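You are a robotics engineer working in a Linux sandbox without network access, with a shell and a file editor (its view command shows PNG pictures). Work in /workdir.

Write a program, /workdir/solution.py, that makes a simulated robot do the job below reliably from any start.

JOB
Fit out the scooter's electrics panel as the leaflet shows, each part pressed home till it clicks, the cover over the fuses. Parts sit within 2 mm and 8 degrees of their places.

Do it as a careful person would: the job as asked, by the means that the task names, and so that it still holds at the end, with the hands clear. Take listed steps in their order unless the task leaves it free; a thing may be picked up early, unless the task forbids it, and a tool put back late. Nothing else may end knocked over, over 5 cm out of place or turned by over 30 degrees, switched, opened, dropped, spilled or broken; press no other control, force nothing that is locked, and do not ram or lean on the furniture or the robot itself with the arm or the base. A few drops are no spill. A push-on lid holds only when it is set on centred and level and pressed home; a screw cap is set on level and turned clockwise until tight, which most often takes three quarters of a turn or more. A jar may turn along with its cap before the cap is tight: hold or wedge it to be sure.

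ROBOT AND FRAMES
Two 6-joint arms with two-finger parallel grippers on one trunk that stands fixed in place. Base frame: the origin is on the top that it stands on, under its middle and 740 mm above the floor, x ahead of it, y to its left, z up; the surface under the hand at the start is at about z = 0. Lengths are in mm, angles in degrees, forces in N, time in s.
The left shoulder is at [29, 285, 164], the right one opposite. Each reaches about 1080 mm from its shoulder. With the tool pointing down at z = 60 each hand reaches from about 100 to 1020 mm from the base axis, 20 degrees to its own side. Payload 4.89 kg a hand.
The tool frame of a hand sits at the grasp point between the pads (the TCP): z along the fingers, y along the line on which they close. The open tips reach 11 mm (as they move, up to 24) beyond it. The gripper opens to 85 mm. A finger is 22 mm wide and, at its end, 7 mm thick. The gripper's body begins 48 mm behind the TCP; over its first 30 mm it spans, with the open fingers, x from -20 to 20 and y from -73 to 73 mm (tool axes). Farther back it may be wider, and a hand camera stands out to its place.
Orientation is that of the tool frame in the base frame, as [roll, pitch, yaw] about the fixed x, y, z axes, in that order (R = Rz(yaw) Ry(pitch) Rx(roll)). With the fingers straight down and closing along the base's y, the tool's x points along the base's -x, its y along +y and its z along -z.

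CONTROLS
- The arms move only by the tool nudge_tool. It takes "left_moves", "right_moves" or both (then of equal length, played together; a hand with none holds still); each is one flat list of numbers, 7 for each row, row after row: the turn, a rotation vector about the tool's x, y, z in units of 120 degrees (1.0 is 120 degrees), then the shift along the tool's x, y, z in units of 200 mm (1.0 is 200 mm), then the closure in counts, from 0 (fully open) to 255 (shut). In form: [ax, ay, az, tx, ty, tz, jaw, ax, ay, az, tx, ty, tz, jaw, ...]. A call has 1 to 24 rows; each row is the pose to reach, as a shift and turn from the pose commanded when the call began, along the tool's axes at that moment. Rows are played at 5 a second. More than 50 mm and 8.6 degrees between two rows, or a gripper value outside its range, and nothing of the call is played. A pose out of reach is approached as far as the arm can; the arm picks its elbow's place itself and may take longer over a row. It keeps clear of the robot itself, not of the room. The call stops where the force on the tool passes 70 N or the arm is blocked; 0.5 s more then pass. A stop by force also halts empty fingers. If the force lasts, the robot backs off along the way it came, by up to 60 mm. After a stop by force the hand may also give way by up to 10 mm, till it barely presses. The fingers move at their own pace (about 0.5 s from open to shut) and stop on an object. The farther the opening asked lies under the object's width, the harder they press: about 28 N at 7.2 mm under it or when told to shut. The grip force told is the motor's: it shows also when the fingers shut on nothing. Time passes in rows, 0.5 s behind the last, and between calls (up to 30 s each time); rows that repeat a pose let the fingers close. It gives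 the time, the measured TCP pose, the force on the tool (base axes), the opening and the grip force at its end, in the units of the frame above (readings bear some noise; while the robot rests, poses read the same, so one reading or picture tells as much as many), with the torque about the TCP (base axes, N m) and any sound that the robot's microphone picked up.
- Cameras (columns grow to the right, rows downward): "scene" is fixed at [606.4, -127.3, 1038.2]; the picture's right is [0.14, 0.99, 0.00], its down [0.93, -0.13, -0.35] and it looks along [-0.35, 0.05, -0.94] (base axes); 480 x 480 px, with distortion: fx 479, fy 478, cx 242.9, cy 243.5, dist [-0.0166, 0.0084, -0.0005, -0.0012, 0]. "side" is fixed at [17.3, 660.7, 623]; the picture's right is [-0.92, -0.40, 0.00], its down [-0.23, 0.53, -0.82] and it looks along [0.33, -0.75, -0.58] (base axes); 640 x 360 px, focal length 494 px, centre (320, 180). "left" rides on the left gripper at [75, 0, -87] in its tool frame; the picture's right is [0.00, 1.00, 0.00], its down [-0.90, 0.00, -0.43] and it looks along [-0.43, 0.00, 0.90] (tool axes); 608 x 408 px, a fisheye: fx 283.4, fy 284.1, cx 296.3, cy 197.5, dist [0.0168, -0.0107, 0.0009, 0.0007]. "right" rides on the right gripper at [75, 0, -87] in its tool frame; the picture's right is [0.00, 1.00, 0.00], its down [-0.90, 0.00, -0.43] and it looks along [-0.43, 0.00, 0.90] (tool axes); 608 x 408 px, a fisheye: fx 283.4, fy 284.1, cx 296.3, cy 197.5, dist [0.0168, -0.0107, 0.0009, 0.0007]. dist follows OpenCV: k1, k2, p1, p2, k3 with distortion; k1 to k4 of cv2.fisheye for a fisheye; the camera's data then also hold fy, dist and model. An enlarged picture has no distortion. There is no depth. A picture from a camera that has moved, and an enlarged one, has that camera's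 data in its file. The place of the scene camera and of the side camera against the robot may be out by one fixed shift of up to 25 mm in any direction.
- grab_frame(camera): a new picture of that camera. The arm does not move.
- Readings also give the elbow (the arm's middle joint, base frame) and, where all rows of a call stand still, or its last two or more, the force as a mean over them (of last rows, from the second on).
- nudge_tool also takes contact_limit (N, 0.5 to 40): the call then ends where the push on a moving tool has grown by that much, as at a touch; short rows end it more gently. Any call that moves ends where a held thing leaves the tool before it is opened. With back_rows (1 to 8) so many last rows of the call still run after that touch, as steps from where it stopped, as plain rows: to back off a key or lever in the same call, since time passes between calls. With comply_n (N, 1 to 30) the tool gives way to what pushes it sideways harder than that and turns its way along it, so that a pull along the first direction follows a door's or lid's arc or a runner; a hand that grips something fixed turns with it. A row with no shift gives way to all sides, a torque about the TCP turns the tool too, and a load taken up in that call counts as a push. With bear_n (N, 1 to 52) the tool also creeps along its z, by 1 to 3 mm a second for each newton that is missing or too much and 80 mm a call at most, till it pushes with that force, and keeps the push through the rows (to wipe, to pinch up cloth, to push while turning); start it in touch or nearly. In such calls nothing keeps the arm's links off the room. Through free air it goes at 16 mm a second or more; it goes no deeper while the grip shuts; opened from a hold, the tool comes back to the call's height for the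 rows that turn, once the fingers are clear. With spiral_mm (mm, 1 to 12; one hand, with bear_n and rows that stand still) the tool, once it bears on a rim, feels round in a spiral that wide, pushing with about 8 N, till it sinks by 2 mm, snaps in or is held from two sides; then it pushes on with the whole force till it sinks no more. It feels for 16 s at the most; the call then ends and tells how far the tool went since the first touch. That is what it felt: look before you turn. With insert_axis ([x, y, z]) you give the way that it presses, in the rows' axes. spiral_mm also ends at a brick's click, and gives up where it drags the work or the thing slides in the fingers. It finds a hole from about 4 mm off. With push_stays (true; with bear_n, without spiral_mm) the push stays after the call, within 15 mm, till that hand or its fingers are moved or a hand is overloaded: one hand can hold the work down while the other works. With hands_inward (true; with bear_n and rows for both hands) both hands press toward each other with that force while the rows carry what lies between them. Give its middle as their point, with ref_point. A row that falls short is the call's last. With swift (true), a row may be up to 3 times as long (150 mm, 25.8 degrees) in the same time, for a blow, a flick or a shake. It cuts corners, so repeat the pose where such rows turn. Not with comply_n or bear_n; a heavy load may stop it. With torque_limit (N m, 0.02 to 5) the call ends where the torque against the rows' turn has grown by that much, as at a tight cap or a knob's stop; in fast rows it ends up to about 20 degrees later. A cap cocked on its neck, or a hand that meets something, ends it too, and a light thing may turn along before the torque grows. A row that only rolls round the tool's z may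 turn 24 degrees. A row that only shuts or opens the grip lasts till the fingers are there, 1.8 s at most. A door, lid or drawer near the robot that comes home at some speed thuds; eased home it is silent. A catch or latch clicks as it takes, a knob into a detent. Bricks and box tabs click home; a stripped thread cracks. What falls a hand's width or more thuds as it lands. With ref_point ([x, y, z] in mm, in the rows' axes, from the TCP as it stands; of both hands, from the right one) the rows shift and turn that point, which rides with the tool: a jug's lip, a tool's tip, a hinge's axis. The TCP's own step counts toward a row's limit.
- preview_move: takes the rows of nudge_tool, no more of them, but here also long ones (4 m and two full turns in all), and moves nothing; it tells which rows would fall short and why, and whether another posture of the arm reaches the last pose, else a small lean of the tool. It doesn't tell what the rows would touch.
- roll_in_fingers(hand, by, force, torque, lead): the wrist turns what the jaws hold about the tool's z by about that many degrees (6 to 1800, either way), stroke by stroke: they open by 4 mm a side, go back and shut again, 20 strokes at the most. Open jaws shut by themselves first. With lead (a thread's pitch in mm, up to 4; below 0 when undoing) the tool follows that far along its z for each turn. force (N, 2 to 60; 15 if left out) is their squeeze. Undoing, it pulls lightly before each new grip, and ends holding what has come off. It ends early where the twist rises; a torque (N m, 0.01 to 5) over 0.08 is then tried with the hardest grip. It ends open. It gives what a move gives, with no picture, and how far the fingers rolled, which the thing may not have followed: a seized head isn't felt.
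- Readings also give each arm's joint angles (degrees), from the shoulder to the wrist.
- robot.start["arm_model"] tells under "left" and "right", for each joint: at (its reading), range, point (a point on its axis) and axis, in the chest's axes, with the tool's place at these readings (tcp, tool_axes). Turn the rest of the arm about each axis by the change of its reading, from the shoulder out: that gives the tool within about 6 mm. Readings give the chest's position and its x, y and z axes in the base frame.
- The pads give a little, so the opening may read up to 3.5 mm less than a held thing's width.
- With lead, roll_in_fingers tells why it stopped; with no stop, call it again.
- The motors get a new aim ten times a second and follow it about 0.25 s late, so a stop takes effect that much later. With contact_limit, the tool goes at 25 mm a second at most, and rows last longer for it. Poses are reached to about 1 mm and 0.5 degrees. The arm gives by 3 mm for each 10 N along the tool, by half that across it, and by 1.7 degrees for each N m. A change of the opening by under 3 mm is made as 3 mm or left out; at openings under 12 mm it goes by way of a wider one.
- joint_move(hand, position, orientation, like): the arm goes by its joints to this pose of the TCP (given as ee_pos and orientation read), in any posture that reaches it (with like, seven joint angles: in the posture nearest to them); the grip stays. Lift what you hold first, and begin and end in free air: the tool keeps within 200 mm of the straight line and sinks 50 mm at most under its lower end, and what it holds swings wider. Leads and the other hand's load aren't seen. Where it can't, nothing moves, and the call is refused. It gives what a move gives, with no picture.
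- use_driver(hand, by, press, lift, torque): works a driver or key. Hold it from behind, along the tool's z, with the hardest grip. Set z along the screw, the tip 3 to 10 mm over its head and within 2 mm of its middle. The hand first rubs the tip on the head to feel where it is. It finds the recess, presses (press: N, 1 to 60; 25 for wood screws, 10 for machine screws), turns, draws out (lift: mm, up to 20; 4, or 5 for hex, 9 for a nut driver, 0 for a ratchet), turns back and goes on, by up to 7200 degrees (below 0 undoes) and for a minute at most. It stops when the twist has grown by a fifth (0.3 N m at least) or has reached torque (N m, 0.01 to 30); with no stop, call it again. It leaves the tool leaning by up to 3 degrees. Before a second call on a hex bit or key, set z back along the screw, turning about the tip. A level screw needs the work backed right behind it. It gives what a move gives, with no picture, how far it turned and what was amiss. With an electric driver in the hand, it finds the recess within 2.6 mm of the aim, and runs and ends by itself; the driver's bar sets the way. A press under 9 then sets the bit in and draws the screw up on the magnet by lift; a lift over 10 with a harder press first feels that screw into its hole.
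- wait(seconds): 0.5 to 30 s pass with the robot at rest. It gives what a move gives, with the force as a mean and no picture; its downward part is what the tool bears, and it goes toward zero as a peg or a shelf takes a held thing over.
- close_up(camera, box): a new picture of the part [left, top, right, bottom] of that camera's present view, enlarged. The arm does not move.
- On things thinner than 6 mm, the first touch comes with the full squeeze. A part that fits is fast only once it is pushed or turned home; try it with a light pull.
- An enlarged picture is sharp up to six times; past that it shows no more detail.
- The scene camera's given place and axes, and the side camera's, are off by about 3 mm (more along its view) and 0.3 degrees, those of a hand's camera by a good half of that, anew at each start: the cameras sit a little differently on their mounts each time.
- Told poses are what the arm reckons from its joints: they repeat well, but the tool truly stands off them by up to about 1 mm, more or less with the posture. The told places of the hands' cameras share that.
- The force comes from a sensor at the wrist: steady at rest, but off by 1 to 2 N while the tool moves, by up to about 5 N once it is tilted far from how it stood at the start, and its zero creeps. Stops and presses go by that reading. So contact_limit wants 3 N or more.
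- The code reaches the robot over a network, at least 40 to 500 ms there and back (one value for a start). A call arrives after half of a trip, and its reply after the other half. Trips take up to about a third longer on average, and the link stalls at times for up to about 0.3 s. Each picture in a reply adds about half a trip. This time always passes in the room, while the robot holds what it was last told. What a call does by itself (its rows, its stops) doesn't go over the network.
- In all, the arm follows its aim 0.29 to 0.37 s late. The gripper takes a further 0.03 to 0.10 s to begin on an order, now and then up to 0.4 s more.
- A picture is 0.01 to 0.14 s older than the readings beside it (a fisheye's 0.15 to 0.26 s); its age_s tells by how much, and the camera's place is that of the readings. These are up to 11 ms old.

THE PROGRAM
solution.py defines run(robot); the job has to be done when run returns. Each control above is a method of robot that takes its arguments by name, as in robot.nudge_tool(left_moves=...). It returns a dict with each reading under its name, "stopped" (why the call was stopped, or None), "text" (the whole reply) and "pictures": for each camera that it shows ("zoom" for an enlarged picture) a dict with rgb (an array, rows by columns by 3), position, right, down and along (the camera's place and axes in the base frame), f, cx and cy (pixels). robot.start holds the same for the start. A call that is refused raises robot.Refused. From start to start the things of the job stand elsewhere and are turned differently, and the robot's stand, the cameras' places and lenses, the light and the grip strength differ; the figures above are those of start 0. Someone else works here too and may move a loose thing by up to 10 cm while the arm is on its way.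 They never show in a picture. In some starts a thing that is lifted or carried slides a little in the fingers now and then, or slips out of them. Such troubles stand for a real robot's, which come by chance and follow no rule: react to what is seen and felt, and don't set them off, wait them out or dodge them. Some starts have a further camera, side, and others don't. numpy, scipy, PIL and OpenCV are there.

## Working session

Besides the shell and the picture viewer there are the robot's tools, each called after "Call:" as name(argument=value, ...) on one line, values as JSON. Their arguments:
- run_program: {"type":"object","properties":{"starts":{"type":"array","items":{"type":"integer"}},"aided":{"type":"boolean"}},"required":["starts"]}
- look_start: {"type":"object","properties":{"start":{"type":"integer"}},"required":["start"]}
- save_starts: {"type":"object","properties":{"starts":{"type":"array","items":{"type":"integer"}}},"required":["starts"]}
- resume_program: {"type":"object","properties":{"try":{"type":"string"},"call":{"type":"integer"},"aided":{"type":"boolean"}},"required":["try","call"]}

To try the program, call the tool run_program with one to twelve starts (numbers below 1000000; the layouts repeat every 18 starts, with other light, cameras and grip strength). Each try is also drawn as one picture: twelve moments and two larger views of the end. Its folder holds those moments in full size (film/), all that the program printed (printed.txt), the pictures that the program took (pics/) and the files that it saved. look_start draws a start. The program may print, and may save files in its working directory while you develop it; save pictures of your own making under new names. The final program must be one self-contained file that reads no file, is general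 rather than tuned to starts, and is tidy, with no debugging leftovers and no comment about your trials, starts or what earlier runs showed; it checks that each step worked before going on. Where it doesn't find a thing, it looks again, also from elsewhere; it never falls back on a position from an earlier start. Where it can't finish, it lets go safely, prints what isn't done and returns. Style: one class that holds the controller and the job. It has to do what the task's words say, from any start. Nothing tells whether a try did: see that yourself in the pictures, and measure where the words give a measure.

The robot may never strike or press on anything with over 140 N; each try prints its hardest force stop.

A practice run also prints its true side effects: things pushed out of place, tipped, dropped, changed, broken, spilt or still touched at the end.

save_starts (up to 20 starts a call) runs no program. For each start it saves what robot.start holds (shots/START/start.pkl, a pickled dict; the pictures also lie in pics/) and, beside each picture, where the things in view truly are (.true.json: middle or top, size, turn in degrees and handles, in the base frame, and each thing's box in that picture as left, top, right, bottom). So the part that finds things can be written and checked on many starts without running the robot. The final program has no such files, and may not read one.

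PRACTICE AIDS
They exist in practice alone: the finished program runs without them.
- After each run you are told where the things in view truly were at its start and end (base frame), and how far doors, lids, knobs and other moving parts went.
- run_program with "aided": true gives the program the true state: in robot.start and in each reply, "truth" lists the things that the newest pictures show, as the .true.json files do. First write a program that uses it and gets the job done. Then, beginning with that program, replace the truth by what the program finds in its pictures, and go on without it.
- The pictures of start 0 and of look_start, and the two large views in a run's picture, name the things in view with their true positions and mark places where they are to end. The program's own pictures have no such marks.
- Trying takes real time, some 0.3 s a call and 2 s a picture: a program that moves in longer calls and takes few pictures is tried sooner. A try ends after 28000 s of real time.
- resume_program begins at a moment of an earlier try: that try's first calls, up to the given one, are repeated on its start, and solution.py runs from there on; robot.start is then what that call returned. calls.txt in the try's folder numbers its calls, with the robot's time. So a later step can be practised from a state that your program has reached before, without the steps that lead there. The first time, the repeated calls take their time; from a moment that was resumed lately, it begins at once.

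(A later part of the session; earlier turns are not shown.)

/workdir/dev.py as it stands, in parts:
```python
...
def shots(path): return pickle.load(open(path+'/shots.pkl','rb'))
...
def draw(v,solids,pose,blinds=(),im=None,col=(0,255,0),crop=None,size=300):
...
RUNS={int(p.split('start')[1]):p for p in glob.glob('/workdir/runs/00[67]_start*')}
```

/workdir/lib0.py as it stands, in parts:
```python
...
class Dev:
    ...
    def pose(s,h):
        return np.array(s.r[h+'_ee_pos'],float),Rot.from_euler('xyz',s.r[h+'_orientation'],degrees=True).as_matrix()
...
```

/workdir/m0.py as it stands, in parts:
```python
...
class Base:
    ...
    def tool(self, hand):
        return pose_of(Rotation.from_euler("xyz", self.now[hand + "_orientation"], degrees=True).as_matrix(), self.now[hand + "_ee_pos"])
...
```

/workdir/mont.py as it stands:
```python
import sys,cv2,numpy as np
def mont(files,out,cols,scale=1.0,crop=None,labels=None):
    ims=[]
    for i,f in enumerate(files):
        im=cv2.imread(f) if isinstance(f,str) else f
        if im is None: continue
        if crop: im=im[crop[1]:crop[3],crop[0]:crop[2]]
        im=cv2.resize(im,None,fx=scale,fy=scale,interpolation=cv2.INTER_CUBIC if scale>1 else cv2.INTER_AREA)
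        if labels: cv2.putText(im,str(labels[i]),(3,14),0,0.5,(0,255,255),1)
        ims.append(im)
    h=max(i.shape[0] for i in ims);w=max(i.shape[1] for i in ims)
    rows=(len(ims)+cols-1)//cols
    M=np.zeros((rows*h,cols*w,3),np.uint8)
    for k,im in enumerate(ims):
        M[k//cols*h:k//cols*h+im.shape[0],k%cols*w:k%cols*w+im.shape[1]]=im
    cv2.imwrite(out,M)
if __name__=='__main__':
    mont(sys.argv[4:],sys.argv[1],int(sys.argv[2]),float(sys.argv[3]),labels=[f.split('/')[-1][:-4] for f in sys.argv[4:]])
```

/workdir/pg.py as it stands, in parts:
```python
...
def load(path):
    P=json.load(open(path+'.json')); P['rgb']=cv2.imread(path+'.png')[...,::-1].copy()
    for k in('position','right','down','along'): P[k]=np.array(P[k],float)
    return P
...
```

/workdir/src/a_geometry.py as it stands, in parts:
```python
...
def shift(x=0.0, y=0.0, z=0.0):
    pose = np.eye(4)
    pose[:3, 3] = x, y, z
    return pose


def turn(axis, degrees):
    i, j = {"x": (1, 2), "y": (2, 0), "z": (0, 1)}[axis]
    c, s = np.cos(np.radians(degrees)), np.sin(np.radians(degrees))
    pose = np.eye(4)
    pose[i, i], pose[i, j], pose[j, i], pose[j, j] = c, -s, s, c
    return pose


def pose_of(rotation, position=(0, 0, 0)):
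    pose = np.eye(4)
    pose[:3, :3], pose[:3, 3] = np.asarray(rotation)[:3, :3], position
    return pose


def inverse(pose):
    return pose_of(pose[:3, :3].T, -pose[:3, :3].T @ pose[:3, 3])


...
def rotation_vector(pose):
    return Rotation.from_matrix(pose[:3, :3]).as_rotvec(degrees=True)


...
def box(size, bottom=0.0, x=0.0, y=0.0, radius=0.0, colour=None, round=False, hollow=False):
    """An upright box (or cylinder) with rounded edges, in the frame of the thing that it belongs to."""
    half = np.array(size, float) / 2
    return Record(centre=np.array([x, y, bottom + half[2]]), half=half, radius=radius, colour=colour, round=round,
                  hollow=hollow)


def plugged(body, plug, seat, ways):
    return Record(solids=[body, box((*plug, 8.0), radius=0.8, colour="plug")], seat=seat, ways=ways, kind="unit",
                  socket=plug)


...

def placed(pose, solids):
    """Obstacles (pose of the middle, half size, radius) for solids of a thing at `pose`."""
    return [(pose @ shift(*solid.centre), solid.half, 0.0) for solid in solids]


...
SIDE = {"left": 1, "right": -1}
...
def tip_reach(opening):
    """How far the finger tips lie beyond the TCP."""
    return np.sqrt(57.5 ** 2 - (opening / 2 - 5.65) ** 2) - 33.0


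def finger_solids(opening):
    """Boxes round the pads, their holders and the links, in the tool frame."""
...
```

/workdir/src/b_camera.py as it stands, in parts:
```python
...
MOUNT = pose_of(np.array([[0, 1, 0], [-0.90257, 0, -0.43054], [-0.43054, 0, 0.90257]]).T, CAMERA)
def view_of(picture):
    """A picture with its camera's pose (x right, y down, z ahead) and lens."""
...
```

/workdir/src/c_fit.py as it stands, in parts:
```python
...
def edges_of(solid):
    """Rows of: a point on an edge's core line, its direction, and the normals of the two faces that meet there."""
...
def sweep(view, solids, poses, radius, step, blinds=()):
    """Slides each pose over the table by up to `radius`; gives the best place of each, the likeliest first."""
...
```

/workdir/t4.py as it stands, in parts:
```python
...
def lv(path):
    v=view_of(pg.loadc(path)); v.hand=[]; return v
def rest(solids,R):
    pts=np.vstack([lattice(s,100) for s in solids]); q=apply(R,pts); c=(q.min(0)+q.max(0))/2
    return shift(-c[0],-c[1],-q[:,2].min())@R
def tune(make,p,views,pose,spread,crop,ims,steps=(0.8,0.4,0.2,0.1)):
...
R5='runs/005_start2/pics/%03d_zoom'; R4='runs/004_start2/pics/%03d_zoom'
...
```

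View /workdir/v/a.png

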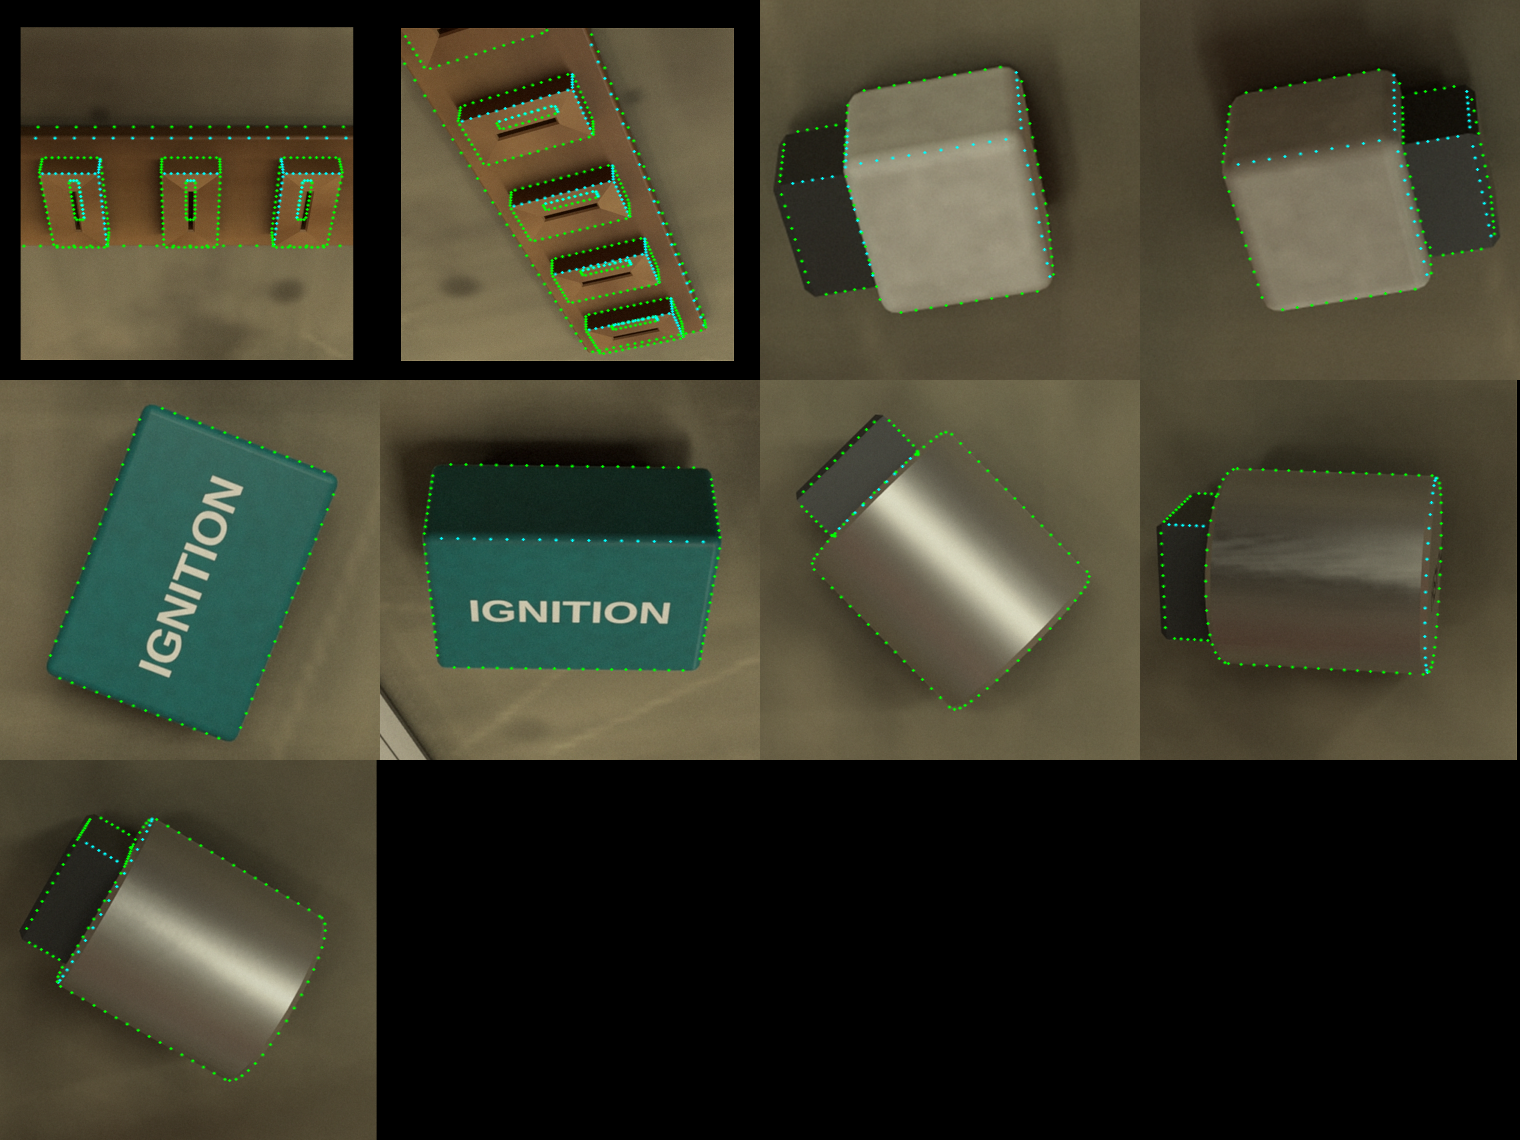

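```bash
cd /workdir && cat > t5.py <<'E'
from t4 import *
ims=[]
def blk(L,W,H,fl,fw,top,pitch,sl,sw,sz): return [box((W,L,H),radius=.5)]+[box((fl,fw,top-H),H,y=k*pitch,hollow=True) for k in range(-2,3)]+[box((sl,sw,0),sz,y=k*pitch) for k in range(-2,3)]
for sz in (9.5,11): tune(blk,dict(L=160,W=44,H=4.5,fl=29.6,fw=15.6,top=11,pitch=32,sl=16,sw=1.8,sz=sz),[lv(R5%i) for i in (44,47)],shift(290,-140),[3,3,0,0,0,3],35,ims,(.4,.2,.1))
def rel(L,W,H,r,pl,pw,pr,ph): return [box((L,W,H),8,radius=r),box((pl,pw,ph),8-ph,radius=pr)]
s=rel(16,22,20,1.6,10,16,.8,8.5); vs=[lv(R4%i) for i in (21,24)]
P=sweep(vs[0],s,[shift(443,345)@turn('z',a)@rest(s,turn('y',90)) for a in range(0,360,5)],5,1)[0]
tune(rel,dict(L=16,W=22,H=20,r=1.6,pl=10,pw=16,pr=.8,ph=8.5),vs,P,[3,3,0,0,0,3],22,ims,(.4,.2,.1))
s=rel(28,28,28,1.6,20,20,.8,8); vs=[lv(R4%i) for i in (26,29,32)]
P=sweep(vs[0],s,[shift(438,449)@turn('z',a)@rest(s,turn('y',90)) for a in range(0,360,5)],5,1)[0]
tune(rel,dict(L=28,W=28,H=28,r=1.6,pl=20,pw=20,pr=.8,ph=8.5),vs,P,[3,3,0,0,0,3],22,[],(.4,.2,.1))
def fl(D,H,r,pw,pr,ph): return [box((D,D,H),8,radius=r,round=True),box((pw,pw,ph),8-ph,radius=pr)]
s=fl(30,32,.5,18,.8,8.5); vs=[lv(R4%i) for i in (34,37,39)]
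P=sweep(vs[0],s,[shift(222,332)@turn('z',a)@rest(s,turn('y',90))@turn('z',r) for a in range(0,360,5) for r in (0,22,45,67)],5,1)[0]
tune(fl,dict(D=30,H=32,r=1,pw=18,pr=.8,ph=8.5),vs,P,[3,3,0,20,0,3],30,ims,(.4,.2,.1))
mont(ims,'v/a.png',4)
E
time python t5.py
```

```text
{'L': 159.9, 'W': 44.0, 'H': 4.8, 'fl': 29.9, 'fw': 15.6, 'top': 11, 'pitch': 32.2, 'sl': 13.3, 'sw': 1.0, 'sz': 10.6} 0.805
   [ 290.51 -139.97    0.07] 0.79 0.0
   [ 290.11 -139.13   -0.11] 0.82 -0.0
{'L': 158.9, 'W': 44.0, 'H': 4.8, 'fl': 29.9, 'fw': 15.6, 'top': 11, 'pitch': 32.2, 'sl': 16, 'sw': 1.0, 'sz': 10.6} 0.806
   [ 290.53 -139.96    0.05] 0.79 0.0
   [ 290.1  -139.16   -0.08] 0.82 -0.0
{'L': 15.9, 'W': 22, 'H': 20.1, 'r': 1.6, 'pl': 11.1, 'pw': 16.7, 'pr': 1.2, 'ph': 8.5} 0.844
   [429.56 341.6    8.03] 0.88 -6.7
   [429.7  342.3    7.97] 0.81 55.8
{'L': 27.4, 'W': 27.9, 'H': 27.9, 'r': 1.0, 'pl': 20.6, 'pw': 20.3, 'pr': 0.8, 'ph': 8.5} 0.9
   [438.16 466.39  14.  ] 0.92 74.6
   [438.39 465.82  14.  ] 0.87 -2.4
   [438.24 467.13  13.88] 0.92 31.7
{'D': 30.2, 'H': 32.4, 'r': 1.6, 'pw': 18.4, 'pr': 0.8, 'ph': 8.5} 0.728
   [207.37 318.19  14.99] 0.68 -45.8
   [207.9  317.85  14.96] 0.75 -45.2
   [208.29 318.06  15.02] 0.76 133.8
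real	0m9.006s
user	0m9.128s
sys	0m0.068s
```

View /workdir/v/a.png

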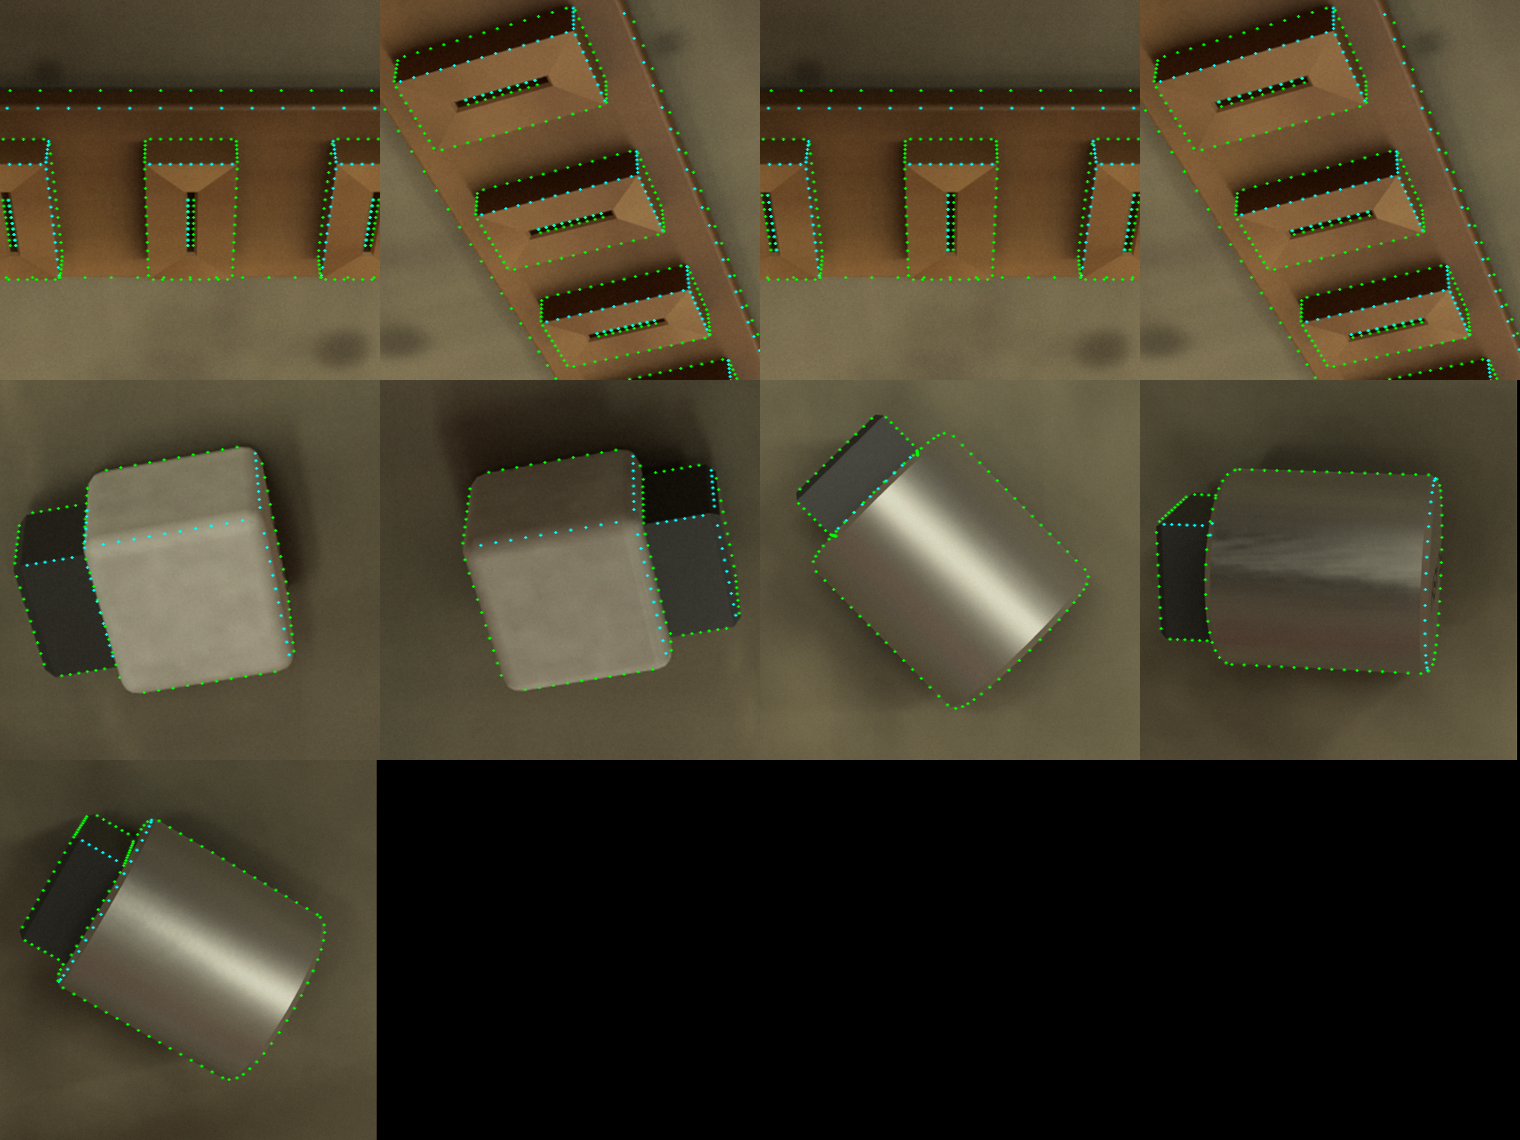

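```bash
cd /workdir && python - <<'E'
s=open('/workdir/src/a_geometry.py').read()
a=s.index('def plugged('); b=s.index('def placed(')
s=s[:a]+'''def plugged(body, plug, seat, ways, fins=()):
    return Record(kind="unit", solids=[body, box((*plug, 8.5), radius=0.8, colour="black"), *fins], socket=plug,
                  seat=seat, ways=ways)


def fuse(colour, y):
    blades = [box((5.1, 0.8, 6.5), x=x) for x in (-4.6, 4.6)]
    return Record(kind="fuse", solids=[box((19.1, 5.2, 13), 6.5, radius=0.7, colour=colour), *blades],
                  socket=(19.1, 5.2), seat=(-35, y), ways=2)


# The parts in the leaflet's order. A part's frame lies under its middle and has the panel's axes once it is fitted;
# `seat` is its place on the panel and `ways` tells in how many turns it fits there.
PARTS = {
    "starter relay": plugged(box((28, 28, 28), 8.5, radius=1.7, colour="black"), (20, 20), (45, 95), 4),
    "lamp relay": plugged(box((28, 28, 28), 8.5, radius=1.7, colour="purple"), (20, 20), (45, 40), 4),
    "flasher relay": plugged(box((30, 30, 32), 8.5, radius=1.2, colour="metal", round=True), (18, 18), (45, -15), 4),
    "voltage regulator": plugged(box((46, 44, 12), 8.5, radius=1.0, colour="grey"), (28, 28), (-30, -92), 2,
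                                 [box((46, 2.4, 11), 19.7, y=y, radius=0.3) for y in np.linspace(-20.7, 20.7, 6)]),
    "ignition unit": plugged(box((40, 56, 22), 8.5, radius=1.9, colour="teal"), (24, 40), (45, -85), 2),
    "diode pack": plugged(box((16, 22, 20), 8.5, radius=1.6, colour="white"), (10, 16), (-35, -35), 2),
    "orange fuse": fuse("orange", 95),
    "red fuse": fuse("red", 71),
    "blue fuse": fuse("blue", 47),
    "yellow fuse": fuse("yellow", 23),
    "green fuse": fuse("green", -1),
    "fuse cover": Record(kind="cover", solids=[box((33, 115, 24), radius=0.8, colour="black")], socket=None,
                         seat=(-35, 47), ways=2),
}
PANEL_TOP, SOCKET_DEPTH = 24.6, 8.0
SOCKETS = [box((part.socket[0] + 6.8, part.socket[1] + 6.8, SOCKET_DEPTH), PANEL_TOP, *part.seat, hollow=True)
           for part in PARTS.values() if part.socket]
LABELS = [box((9, 18, 0), PANEL_TOP + 0.2, -66, part.seat[1], colour=part.solids[0].colour)
          for part in PARTS.values() if part.kind == "fuse"]
PINS = [box((4.1, 1.3, 0), PANEL_TOP + 0.3, *np.add(part.seat, np.multiply(part.socket, quarter)))
        for part in PARTS.values() if part.kind == "unit" for quarter in itertools.product((-0.25, 0.25), repeat=2)]
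PANEL = [box((146, 254, PANEL_TOP), radius=2.6), *SOCKETS, *LABELS, *PINS]
PANEL_FITTINGS = [box((118, 300, 10)), box((80, 40, 24), x=35, y=145)]
BLOCK = [box((44, 160, 4.8), radius=0.5, colour="brown")] + [box((29.8, 15.6, 6.2), 4.8, y=32.1 * k) for k in range(-2, 3)]
SHEET_LEAN = 29.2


'''+s[b:]
open('/workdir/src/a_geometry.py','w').write(s)
E
cat > t6.py <<'E'
from dev import *
ims=[]
for k in (0,2,5,9):
    for v in shots(RUNS[k]):
        if v.tag=='fingers':
            v.hand=[]; S=finger_solids(v.opening); im=draw(v,[S[0],S[3]],v.tool)
            print(v.opening, (inverse(v.tool)@v.pose)[:3,3])
            ims.append(cv2.resize(im[130:400],None,fx=1.25,fy=1.25))
mont(ims,'v/a.png',2)
E
python t6.py
```

```text
85.3 [ 76.07  -0.1  -87.62]
85.3 [ 75.63  -0.05 -87.18]
85.3 [ 75.63   0.34 -88.  ]
85.3 [ 75.3   -0.06 -87.86]
85.2 [ 75.64  -0.11 -87.9 ]
85.2 [ 75.53  -0.25 -87.61]
85.1 [ 75.33  -0.01 -88.16]
85.1 [ 75.33  -0.26 -87.15]
```

View /workdir/v/a.png

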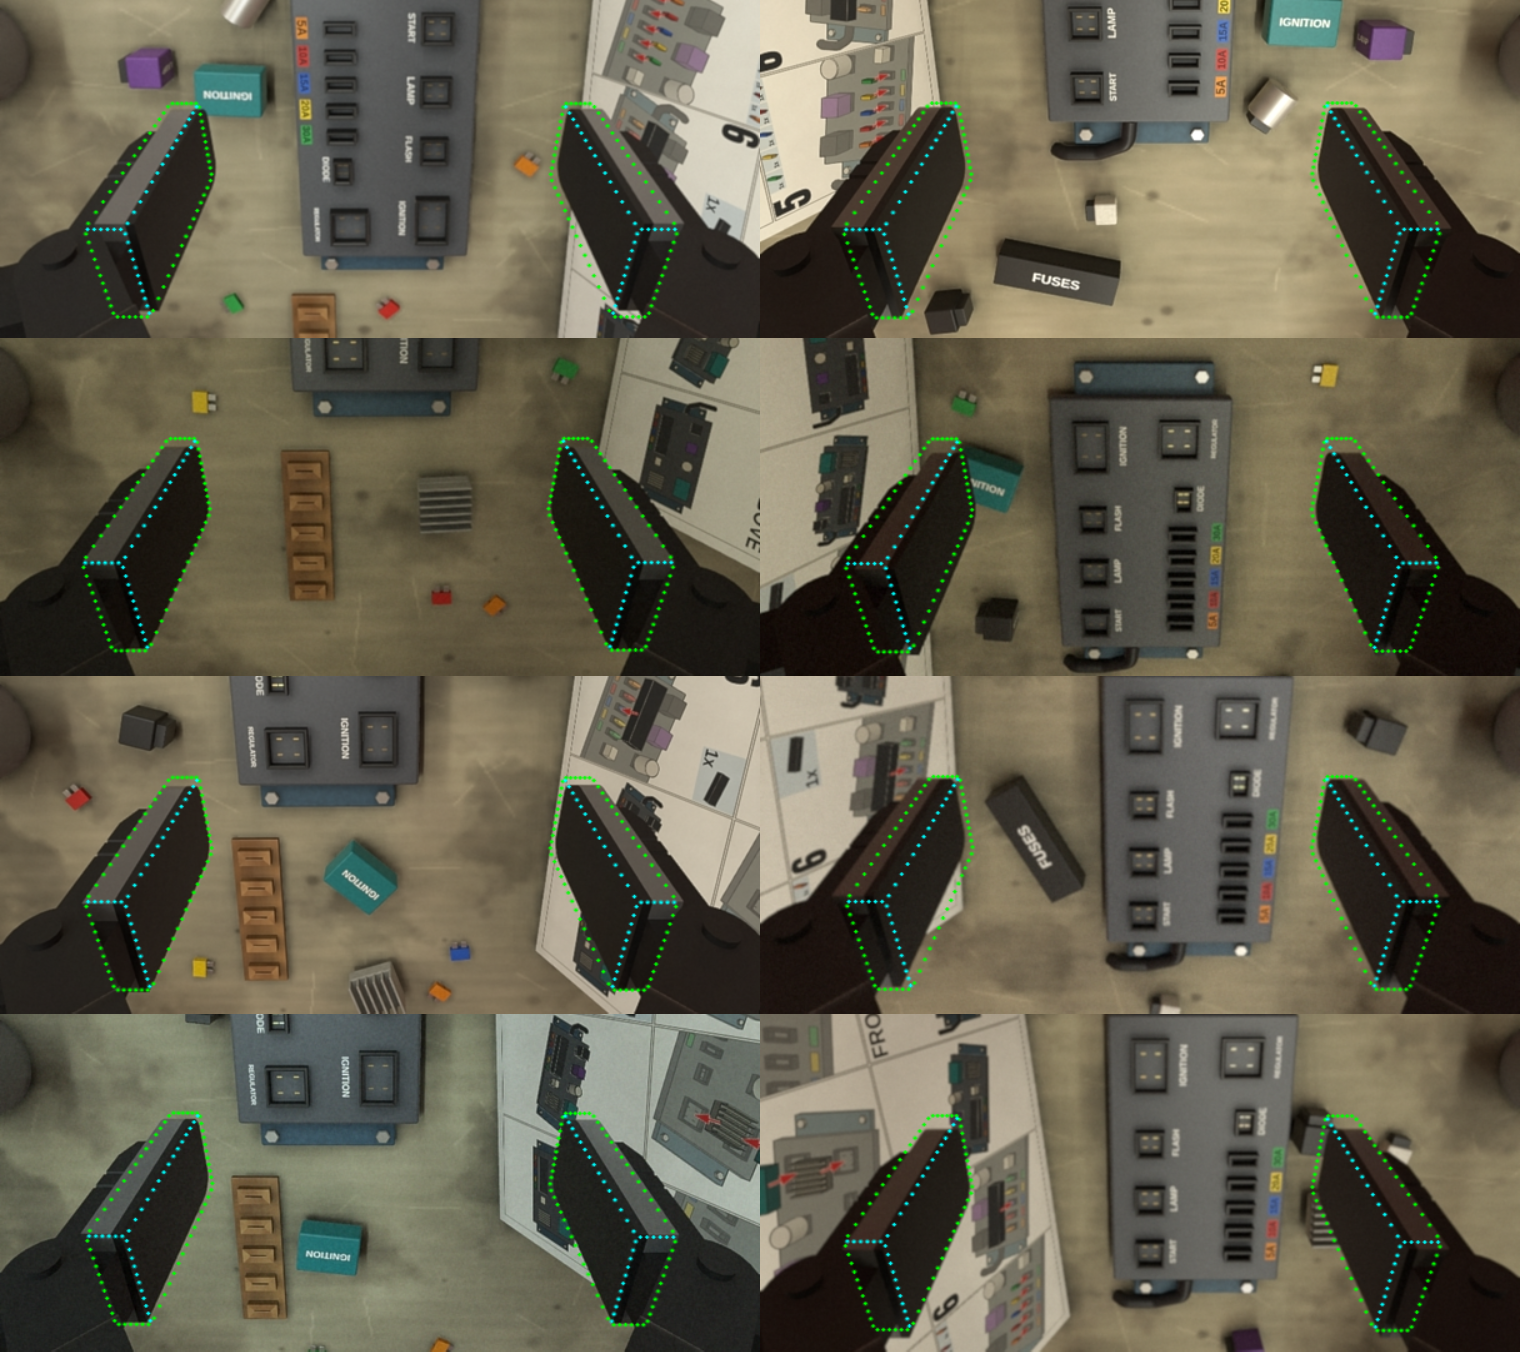

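```bash
cd /workdir && cat > t6.py <<'E'
from dev import *
for k in (0,2,5,9):
    st=pickle.load(open('shots/%d/start.pkl'%k,'rb'))
    for h in SIDE:
        T=pose_of(Rotation.from_euler("xyz", st[h + "_orientation"], degrees=True).as_matrix(), st[h + "_ee_pos"])
        M=inverse(T)@view_of(st['pictures'][h]).pose; print(k,h,M[:3,3],rotation_vector(inverse(MOUNT)@M))
for v in shots(RUNS[0]):
    M=inverse(v.tool)@v.pose; print(v.tag,M[:3,3],v.tool[:3,3],v.pose[:3,3])
print(st.keys()); print({k:v for k,v in st['pictures']['left'].items() if k!='rgb'})
E
python t6.py
```

```text
0 left [ 75.5   0.3 -88.4] [-0.03 -0.01 -0.02]
0 right [ 75.25  -0.25 -87.37] [-0.05 -0.04 -0.01]
2 left [ 74.7   0.1 -88.3] [-0.02 -0.06 -0.01]
2 right [ 75.2   0.  -87.6] [ 0.02 -0.   -0.02]
5 left [ 75.1  -0.  -87.9] [-0.02  0.03 -0.02]
5 right [ 75.35  -0.43 -87.23] [-0.07  0.04 -0.02]
9 left [ 75.3  -0.4 -87.9] [-0.02  0.02 -0.11]
9 right [ 74.9  -0.1 -87.4] [-0.02  0.07 -0.07]
survey [ 75.89  -0.25 -87.76] [359.4 341.6 321.3] [359.  401.1 420.9]
survey [ 75.97  -0.1  -87.64] [360.5  71.  321.4] [360.4 130.6 420.9]
starter relay [ 76.07  -0.1  -87.62] [360.5  71.  321.4] [360.4 130.7 420.9]
flasher relay [ 76.09  -0.1  -87.72] [360.5  71.  321.4] [360.4 130.7 421. ]
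diode pack [ 76.07  -0.1  -87.62] [360.5  71.  321.4] [360.4 130.7 420.9]
fuse cover [ 76.07  -0.1  -87.62] [360.5  71.  321.4] [360.4 130.7 420.9]
panel [ 76.07  -0.1  -87.62] [360.5  71.  321.4] [360.4 130.7 420.9]
fingers [ 76.07  -0.1  -87.62] [360.5  71.  321.4] [360.4 130.7 420.9]
survey [ 75.34   0.14 -87.35] [ 359.8 -341.1  321.6] [ 359.1 -400.3  420.6]
voltage regulator [ 75.34   0.14 -87.35] [ 359.8 -341.1  321.6] [ 359.1 -400.3  420.6]
red fuse [ 75.34   0.04 -87.35] [ 359.8 -341.1  321.6] [ 359.2 -400.3  420.6]
blue fuse [ 75.34   0.04 -87.35] [ 359.8 -341.1  321.6] [ 359.2 -400.3  420.6]
yellow fuse [ 75.34   0.14 -87.35] [ 359.8 -341.1  321.6] [ 359.1 -400.3  420.6]
green fuse [ 75.34   0.14 -87.35] [ 359.8 -341.1  321.6] [ 359.1 -400.3  420.6]
fuse block [ 75.34   0.14 -87.35] [ 359.8 -341.1  321.6] [ 359.1 -400.3  420.6]
survey [ 75.54  -0.05 -87.2 ] [359.5 -71.1 319.6] [ 359.6 -130.   418.8]
lamp relay [ 75.63  -0.05 -87.18] [359.5 -71.1 319.6] [ 359.6 -130.1  418.8]
ignition unit [ 75.63  -0.05 -87.18] [359.5 -71.1 319.6] [ 359.6 -130.1  418.8]
orange fuse [ 75.63  -0.05 -87.18] [359.5 -71.1 319.6] [ 359.6 -130.1  418.8]
panel [ 75.63  -0.05 -87.18] [359.5 -71.1 319.6] [ 359.6 -130.1  418.8]
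fingers [ 75.63  -0.05 -87.18] [359.5 -71.1 319.6] [ 359.6 -130.1  418.8]
dict_keys(['stopped', 'text', 't', 'left_ee_pos', 'left_orientation', 'left_wrist_force', 'left_torque', 'left_opening', 'left_grip_force', 'left_joint angles', 'left_elbow', 'right_ee_pos', 'right_orientation', 'right_wrist_force', 'right_torque', 'right_opening', 'right_grip_force', 'right_joint angles', 'right_elbow', 'chest position', 'chest axes', 'pictures', 'arm_model'])
{'position': array([561.6,  85.8, 338. ]), 'right': array([-0.,  1., -0.]), 'down': array([0.9 , 0.  , 0.43]), 'along': array([ 0.43,  0.  , -0.9 ]), 'f': 283.4, 'cx': 296.3, 'cy': 197.5, 'fy': 284.1, 'dist': array([ 0.02, -0.01,  0.  ,  0.  ]), 'model': 'fisheye', 'age_s': 0.241}
```

```bash
cd /workdir && cat > t6.py <<'E'
from dev import *
V=[v for k in range(18) for v in shots(RUNS[k]) if v.tag=='fingers']
for v in V: v.hand=[]; v.truth=None
def pads(op,W,T,L,tip,gap,r): return [box((W,T,L),tip_reach(op)+tip-L,y=s*(op/2+gap+T/2),radius=r) for s in(-1,1)]
def go(p,V,first=False):
    out=[]
    for v in V:
        r=fit(v,pads(v.opening,**p),v.tool if first else v.fitted,[3,3,3,0,0,0],v.tool,reach=5 if first else 1)
        if first: v.fitted=r.pose
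        out.append([r.score,*(inverse(v.tool)@r.pose)[:3,3]])
    return np.array(out)
p=dict(W=22,T=6.6,L=37.5,tip=0,gap=0,r=.3)
o=go(p,V,True); print(o.mean(0),o.std(0)); best=go(p,V[::3])[:,0].mean()
for st in (.6,.3):
    for k in ('W','T','L','r'):
        for sg in (1,-1):
            while True:
                q=dict(p); q[k]+=sg*st; c=go(q,V[::3])[:,0].mean() if q[k]>=0 else 0
                if c>best: best,p=c,q
                else: break
print(p,best)
o=go(p,V,True); print(o.T); print(o.mean(0),o.std(0))
ims=[]
for i in np.argsort(o[:,0])[[0,1,2,3,18,35]]:
    v=V[i]; ims.append(cv2.resize(draw(v,pads(v.opening,**p),v.fitted)[190:400],None,fx=1.25,fy=1.25))
mont(ims,'v/a.png',2)
E
python t6.py
```

```text
[ 0.63  0.25  0.4  -0.87] [0.06 1.44 0.95 1.52]
{'W': 22, 'T': 6.6, 'L': 37.5, 'tip': 0, 'gap': 0, 'r': 0.3} 0.6512542530684042
[[ 0.64  0.64  0.65  0.71  0.66  0.56  0.62  0.69  0.54  0.5   0.6   0.66  0.64  0.55  0.62  0.64  0.67  0.68  0.68  0.65  0.67  0.69  0.65  0.67  0.64  0.69  0.65
   0.66  0.64  0.67  0.59  0.56  0.48  0.73  0.56  0.66]
 [ 0.59  2.63  0.76  2.82  0.2  -1.63  1.96 -0.29 -1.47 -0.96  1.06  3.45  0.07  0.65 -1.53  2.04  0.01  0.66  1.33  0.09 -0.8  -0.5  -0.72  2.34 -1.92 -0.87 -0.07
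  -2.39 -0.9  -0.62  0.12  0.51 -1.81  0.8   0.89  2.39]
 [ 1.36 -0.09  1.31  1.83  0.09  0.96  1.87  0.2   0.47  0.75  0.36 -0.36 -0.54  1.27 -0.78 -1.17  0.24  0.22 -0.25  0.5   0.85  0.27  1.91  0.63  0.49 -0.04 -1.23
  -0.83  1.12  1.01 -0.38 -2.21  1.21  1.52  0.03  1.73]
 [ 0.7  -1.97 -1.67 -1.72  0.05 -0.77 -3.    1.63 -0.7  -1.29 -1.09 -2.22  0.42 -2.25  1.16 -0.81 -1.73 -0.26 -0.75 -1.63 -1.22 -0.08 -2.82 -3.71 -0.64 -1.18 -1.18
   0.68  0.23 -1.39  1.99 -1.58  3.03 -2.04  0.74 -4.13]]
[ 0.63  0.25  0.4  -0.87] [0.06 1.44 0.95 1.52]
```

View /workdir/v/a.png

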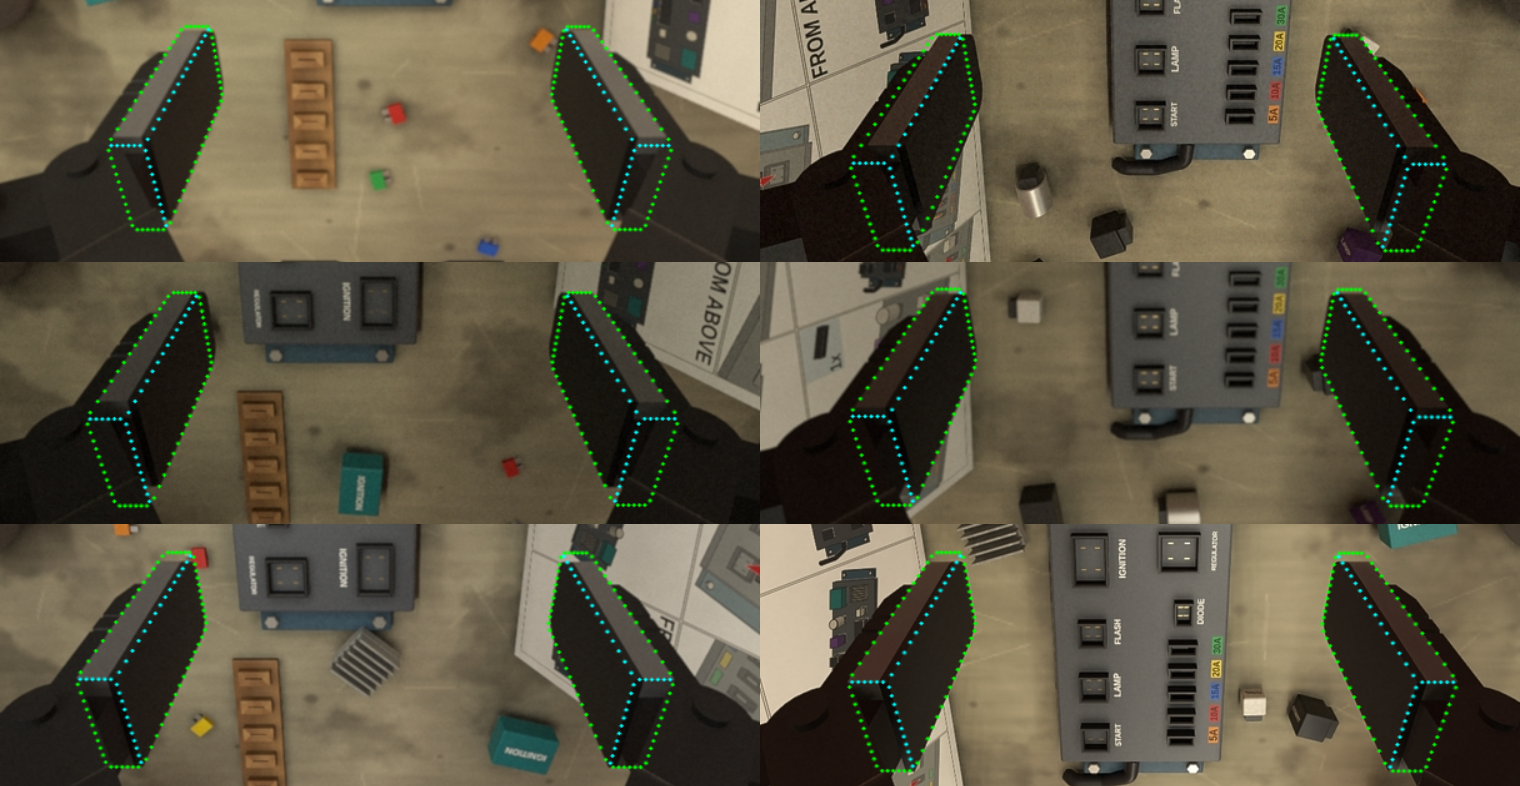

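```bash
cd /workdir && python mont.py v/a.png 3 0.85 runs/005_start2/pics/0{58,61,64,67,71,76}_zoom.png
```

```text
(no output)
```

View /workdir/v/a.png

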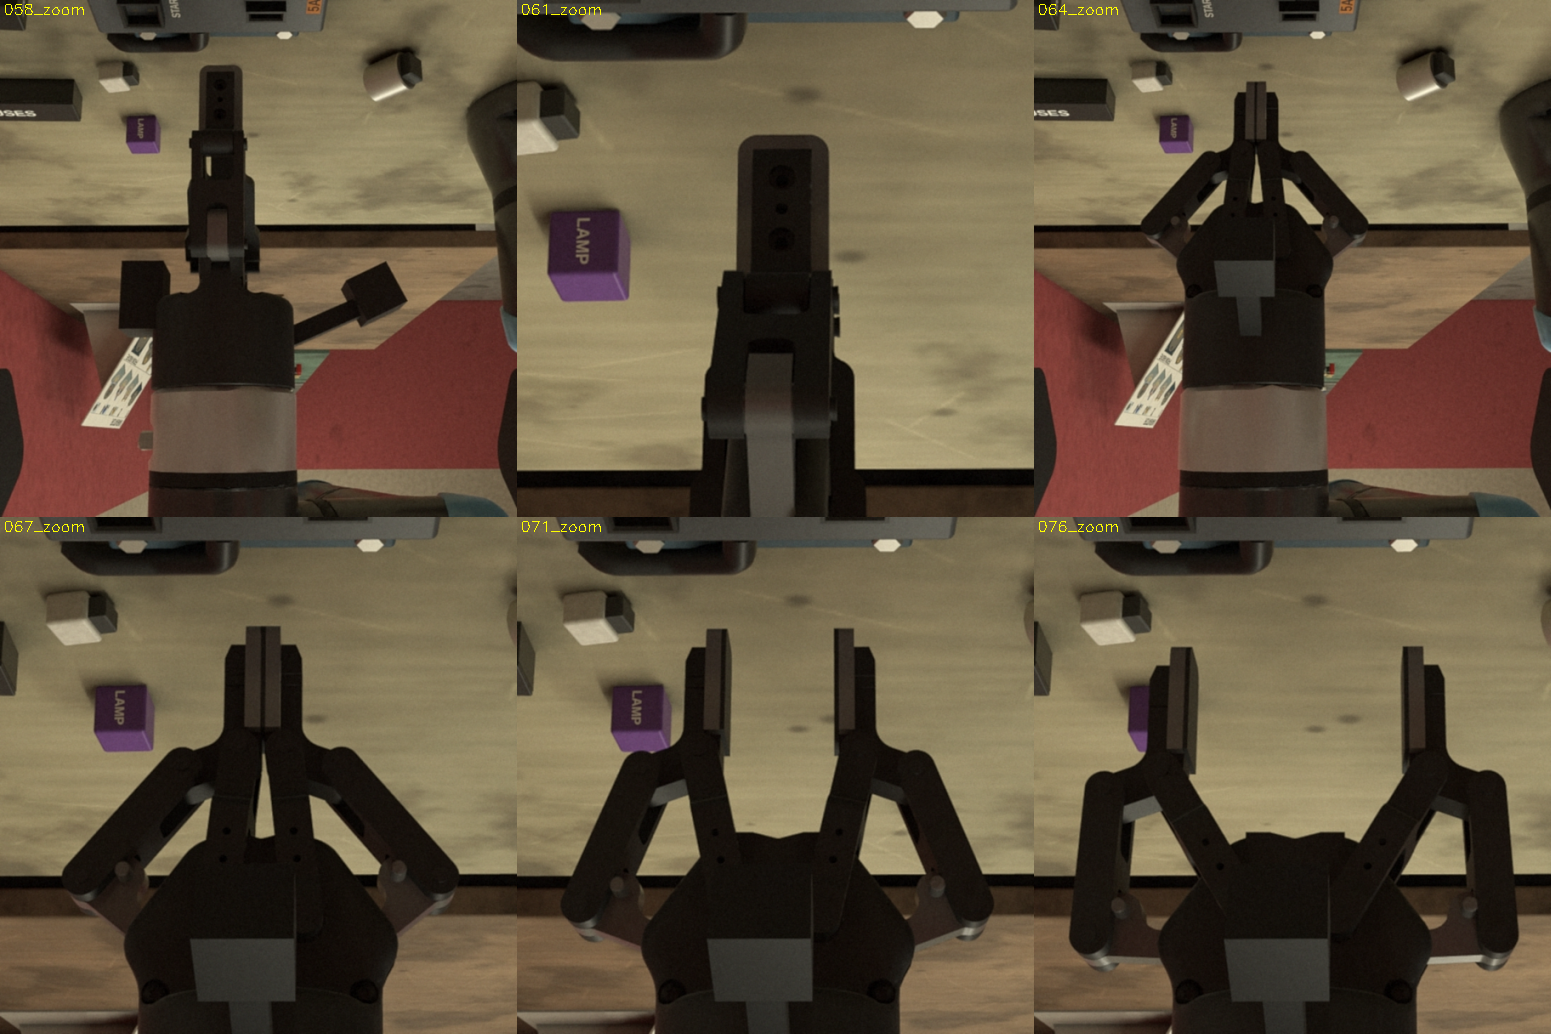

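```bash
cd /workdir && cat > t6.py <<'E'
from dev import *
V=[v for k in range(18) for v in shots(RUNS[k]) if v.tag=='fingers']
for v in V: v.hand=[]; v.truth=None
def pads(op,W,T,L,cut,cw,ti):
    tip=tip_reach(op); out=[]
    for s in(-1,1):
        a=box((W,T,L-cut),tip-L,y=s*(op/2+T/2)); e=edges_of(a); p=e[:,0]
        back=(p[:,2]<-a.half[2]+.01)&(p[:,0]<a.half[0]-.01)
        end=(p[:,2]>a.half[2]-.01)&(p[:,0]<a.half[0]-.01)
        a.edges=e[~back&~end]
        b=box((cw,T,cut),tip-cut,y=s*(op/2+T/2)); e=edges_of(b); b.edges=e[(e[:,0,2]>b.half[2]-.01)&(abs(e[:,1,0])>.5)]
        out+=[a,b]
    return out
def go(p,V,first=False):
    out=[]
    for v in V:
        S=pads(v.opening,**p)
        r=max((fit(v,S,P,[3,3,3,0,0,0],v.tool,reach=2 if first else 1) for P in ([v.tool@shift(x,y,z) for x in(-2.5,0,2.5) for y in (-1,1) for z in (-2.5,0,2.5)] if first else [v.fitted])),key=lambda r:r.score)
        if first: v.fitted=r.pose
        out.append([r.score,*(inverse(v.tool)@r.pose)[:3,3]])
    return np.array(out)
p=dict(W=22,T=6.6,L=37.5,cut=3.4,cw=12,ti=0)
o=go(p,V,True); print(o.mean(0),o.std(0)); best=go(p,V[::3])[:,0].mean()
for st in (.6,.3):
    for k in ('W','T','L','cut'):
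        for sg in (1,-1):
            while True:
                q=dict(p); q[k]+=sg*st; c=go(q,V[::3])[:,0].mean() if q[k]>=0 else 0
                if c>best: best,p=c,q
                else: break
print(p,best)
o=go(p,V,True); print(o.T); print(o.mean(0),o.std(0))
ims=[]
for i in np.argsort(o[:,0])[[0,1,2,3,18,35]]:
    v=V[i]; ims.append(cv2.resize(draw(v,pads(v.opening,**p),v.fitted)[190:400],None,fx=1.25,fy=1.25))
mont(ims,'v/a.png',2)
E
python t6.py
```

```text
[ 0.84  0.18  0.42 -0.65] [0.05 1.47 0.97 1.95]
{'W': 21.7, 'T': 6.6, 'L': 37.199999999999996, 'cut': 3.4, 'cw': 12, 'ti': 0} 0.8880762419618274
[[ 0.92  0.89  0.86  0.94  0.87  0.92  0.8   0.94  0.84  0.91  0.85  0.89  0.9   0.9   0.84  0.85  0.88  0.91  0.92  0.89  0.87  0.92  0.88  0.87  0.86  0.93  0.86
   0.9   0.88  0.92  0.8   0.9   0.86  0.95  0.83  0.85]
 [ 0.61  2.71  0.81  2.87  0.2  -1.57  2.01 -0.24 -1.48 -1.77  1.1   3.46  0.09  0.69 -1.5   2.07  0.04  0.67  1.37  0.13 -0.79 -0.48 -0.66  2.38 -1.92 -0.82 -0.03
  -2.39 -0.87 -0.56  0.12  0.6  -1.77  0.84  0.88  2.41]
 [ 1.38 -0.1   1.35  1.85  0.08  0.96  1.91  0.2   0.52  1.36  0.37 -0.36 -0.55  1.27 -0.76 -1.16  0.23  0.22 -0.23  0.5   0.86  0.27  1.94  0.63  0.49 -0.02 -1.22
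  -0.8   1.11  1.04 -0.38 -2.22  1.21  1.55  0.03  1.74]
 [ 0.35 -2.43 -2.03 -2.03 -0.21 -0.04 -3.48  1.37  2.81  3.11 -1.4  -2.55  0.19 -0.68  0.76 -1.16 -2.02 -0.51 -1.02 -2.05 -1.4  -0.3  -3.25 -4.07 -0.9  -1.35 -1.5
   0.44 -0.08 -1.75  1.58  1.46  4.61 -2.31  0.88 -4.42]]
[ 0.88  0.25  0.42 -0.7 ] [0.04 1.47 0.97 1.95]
```

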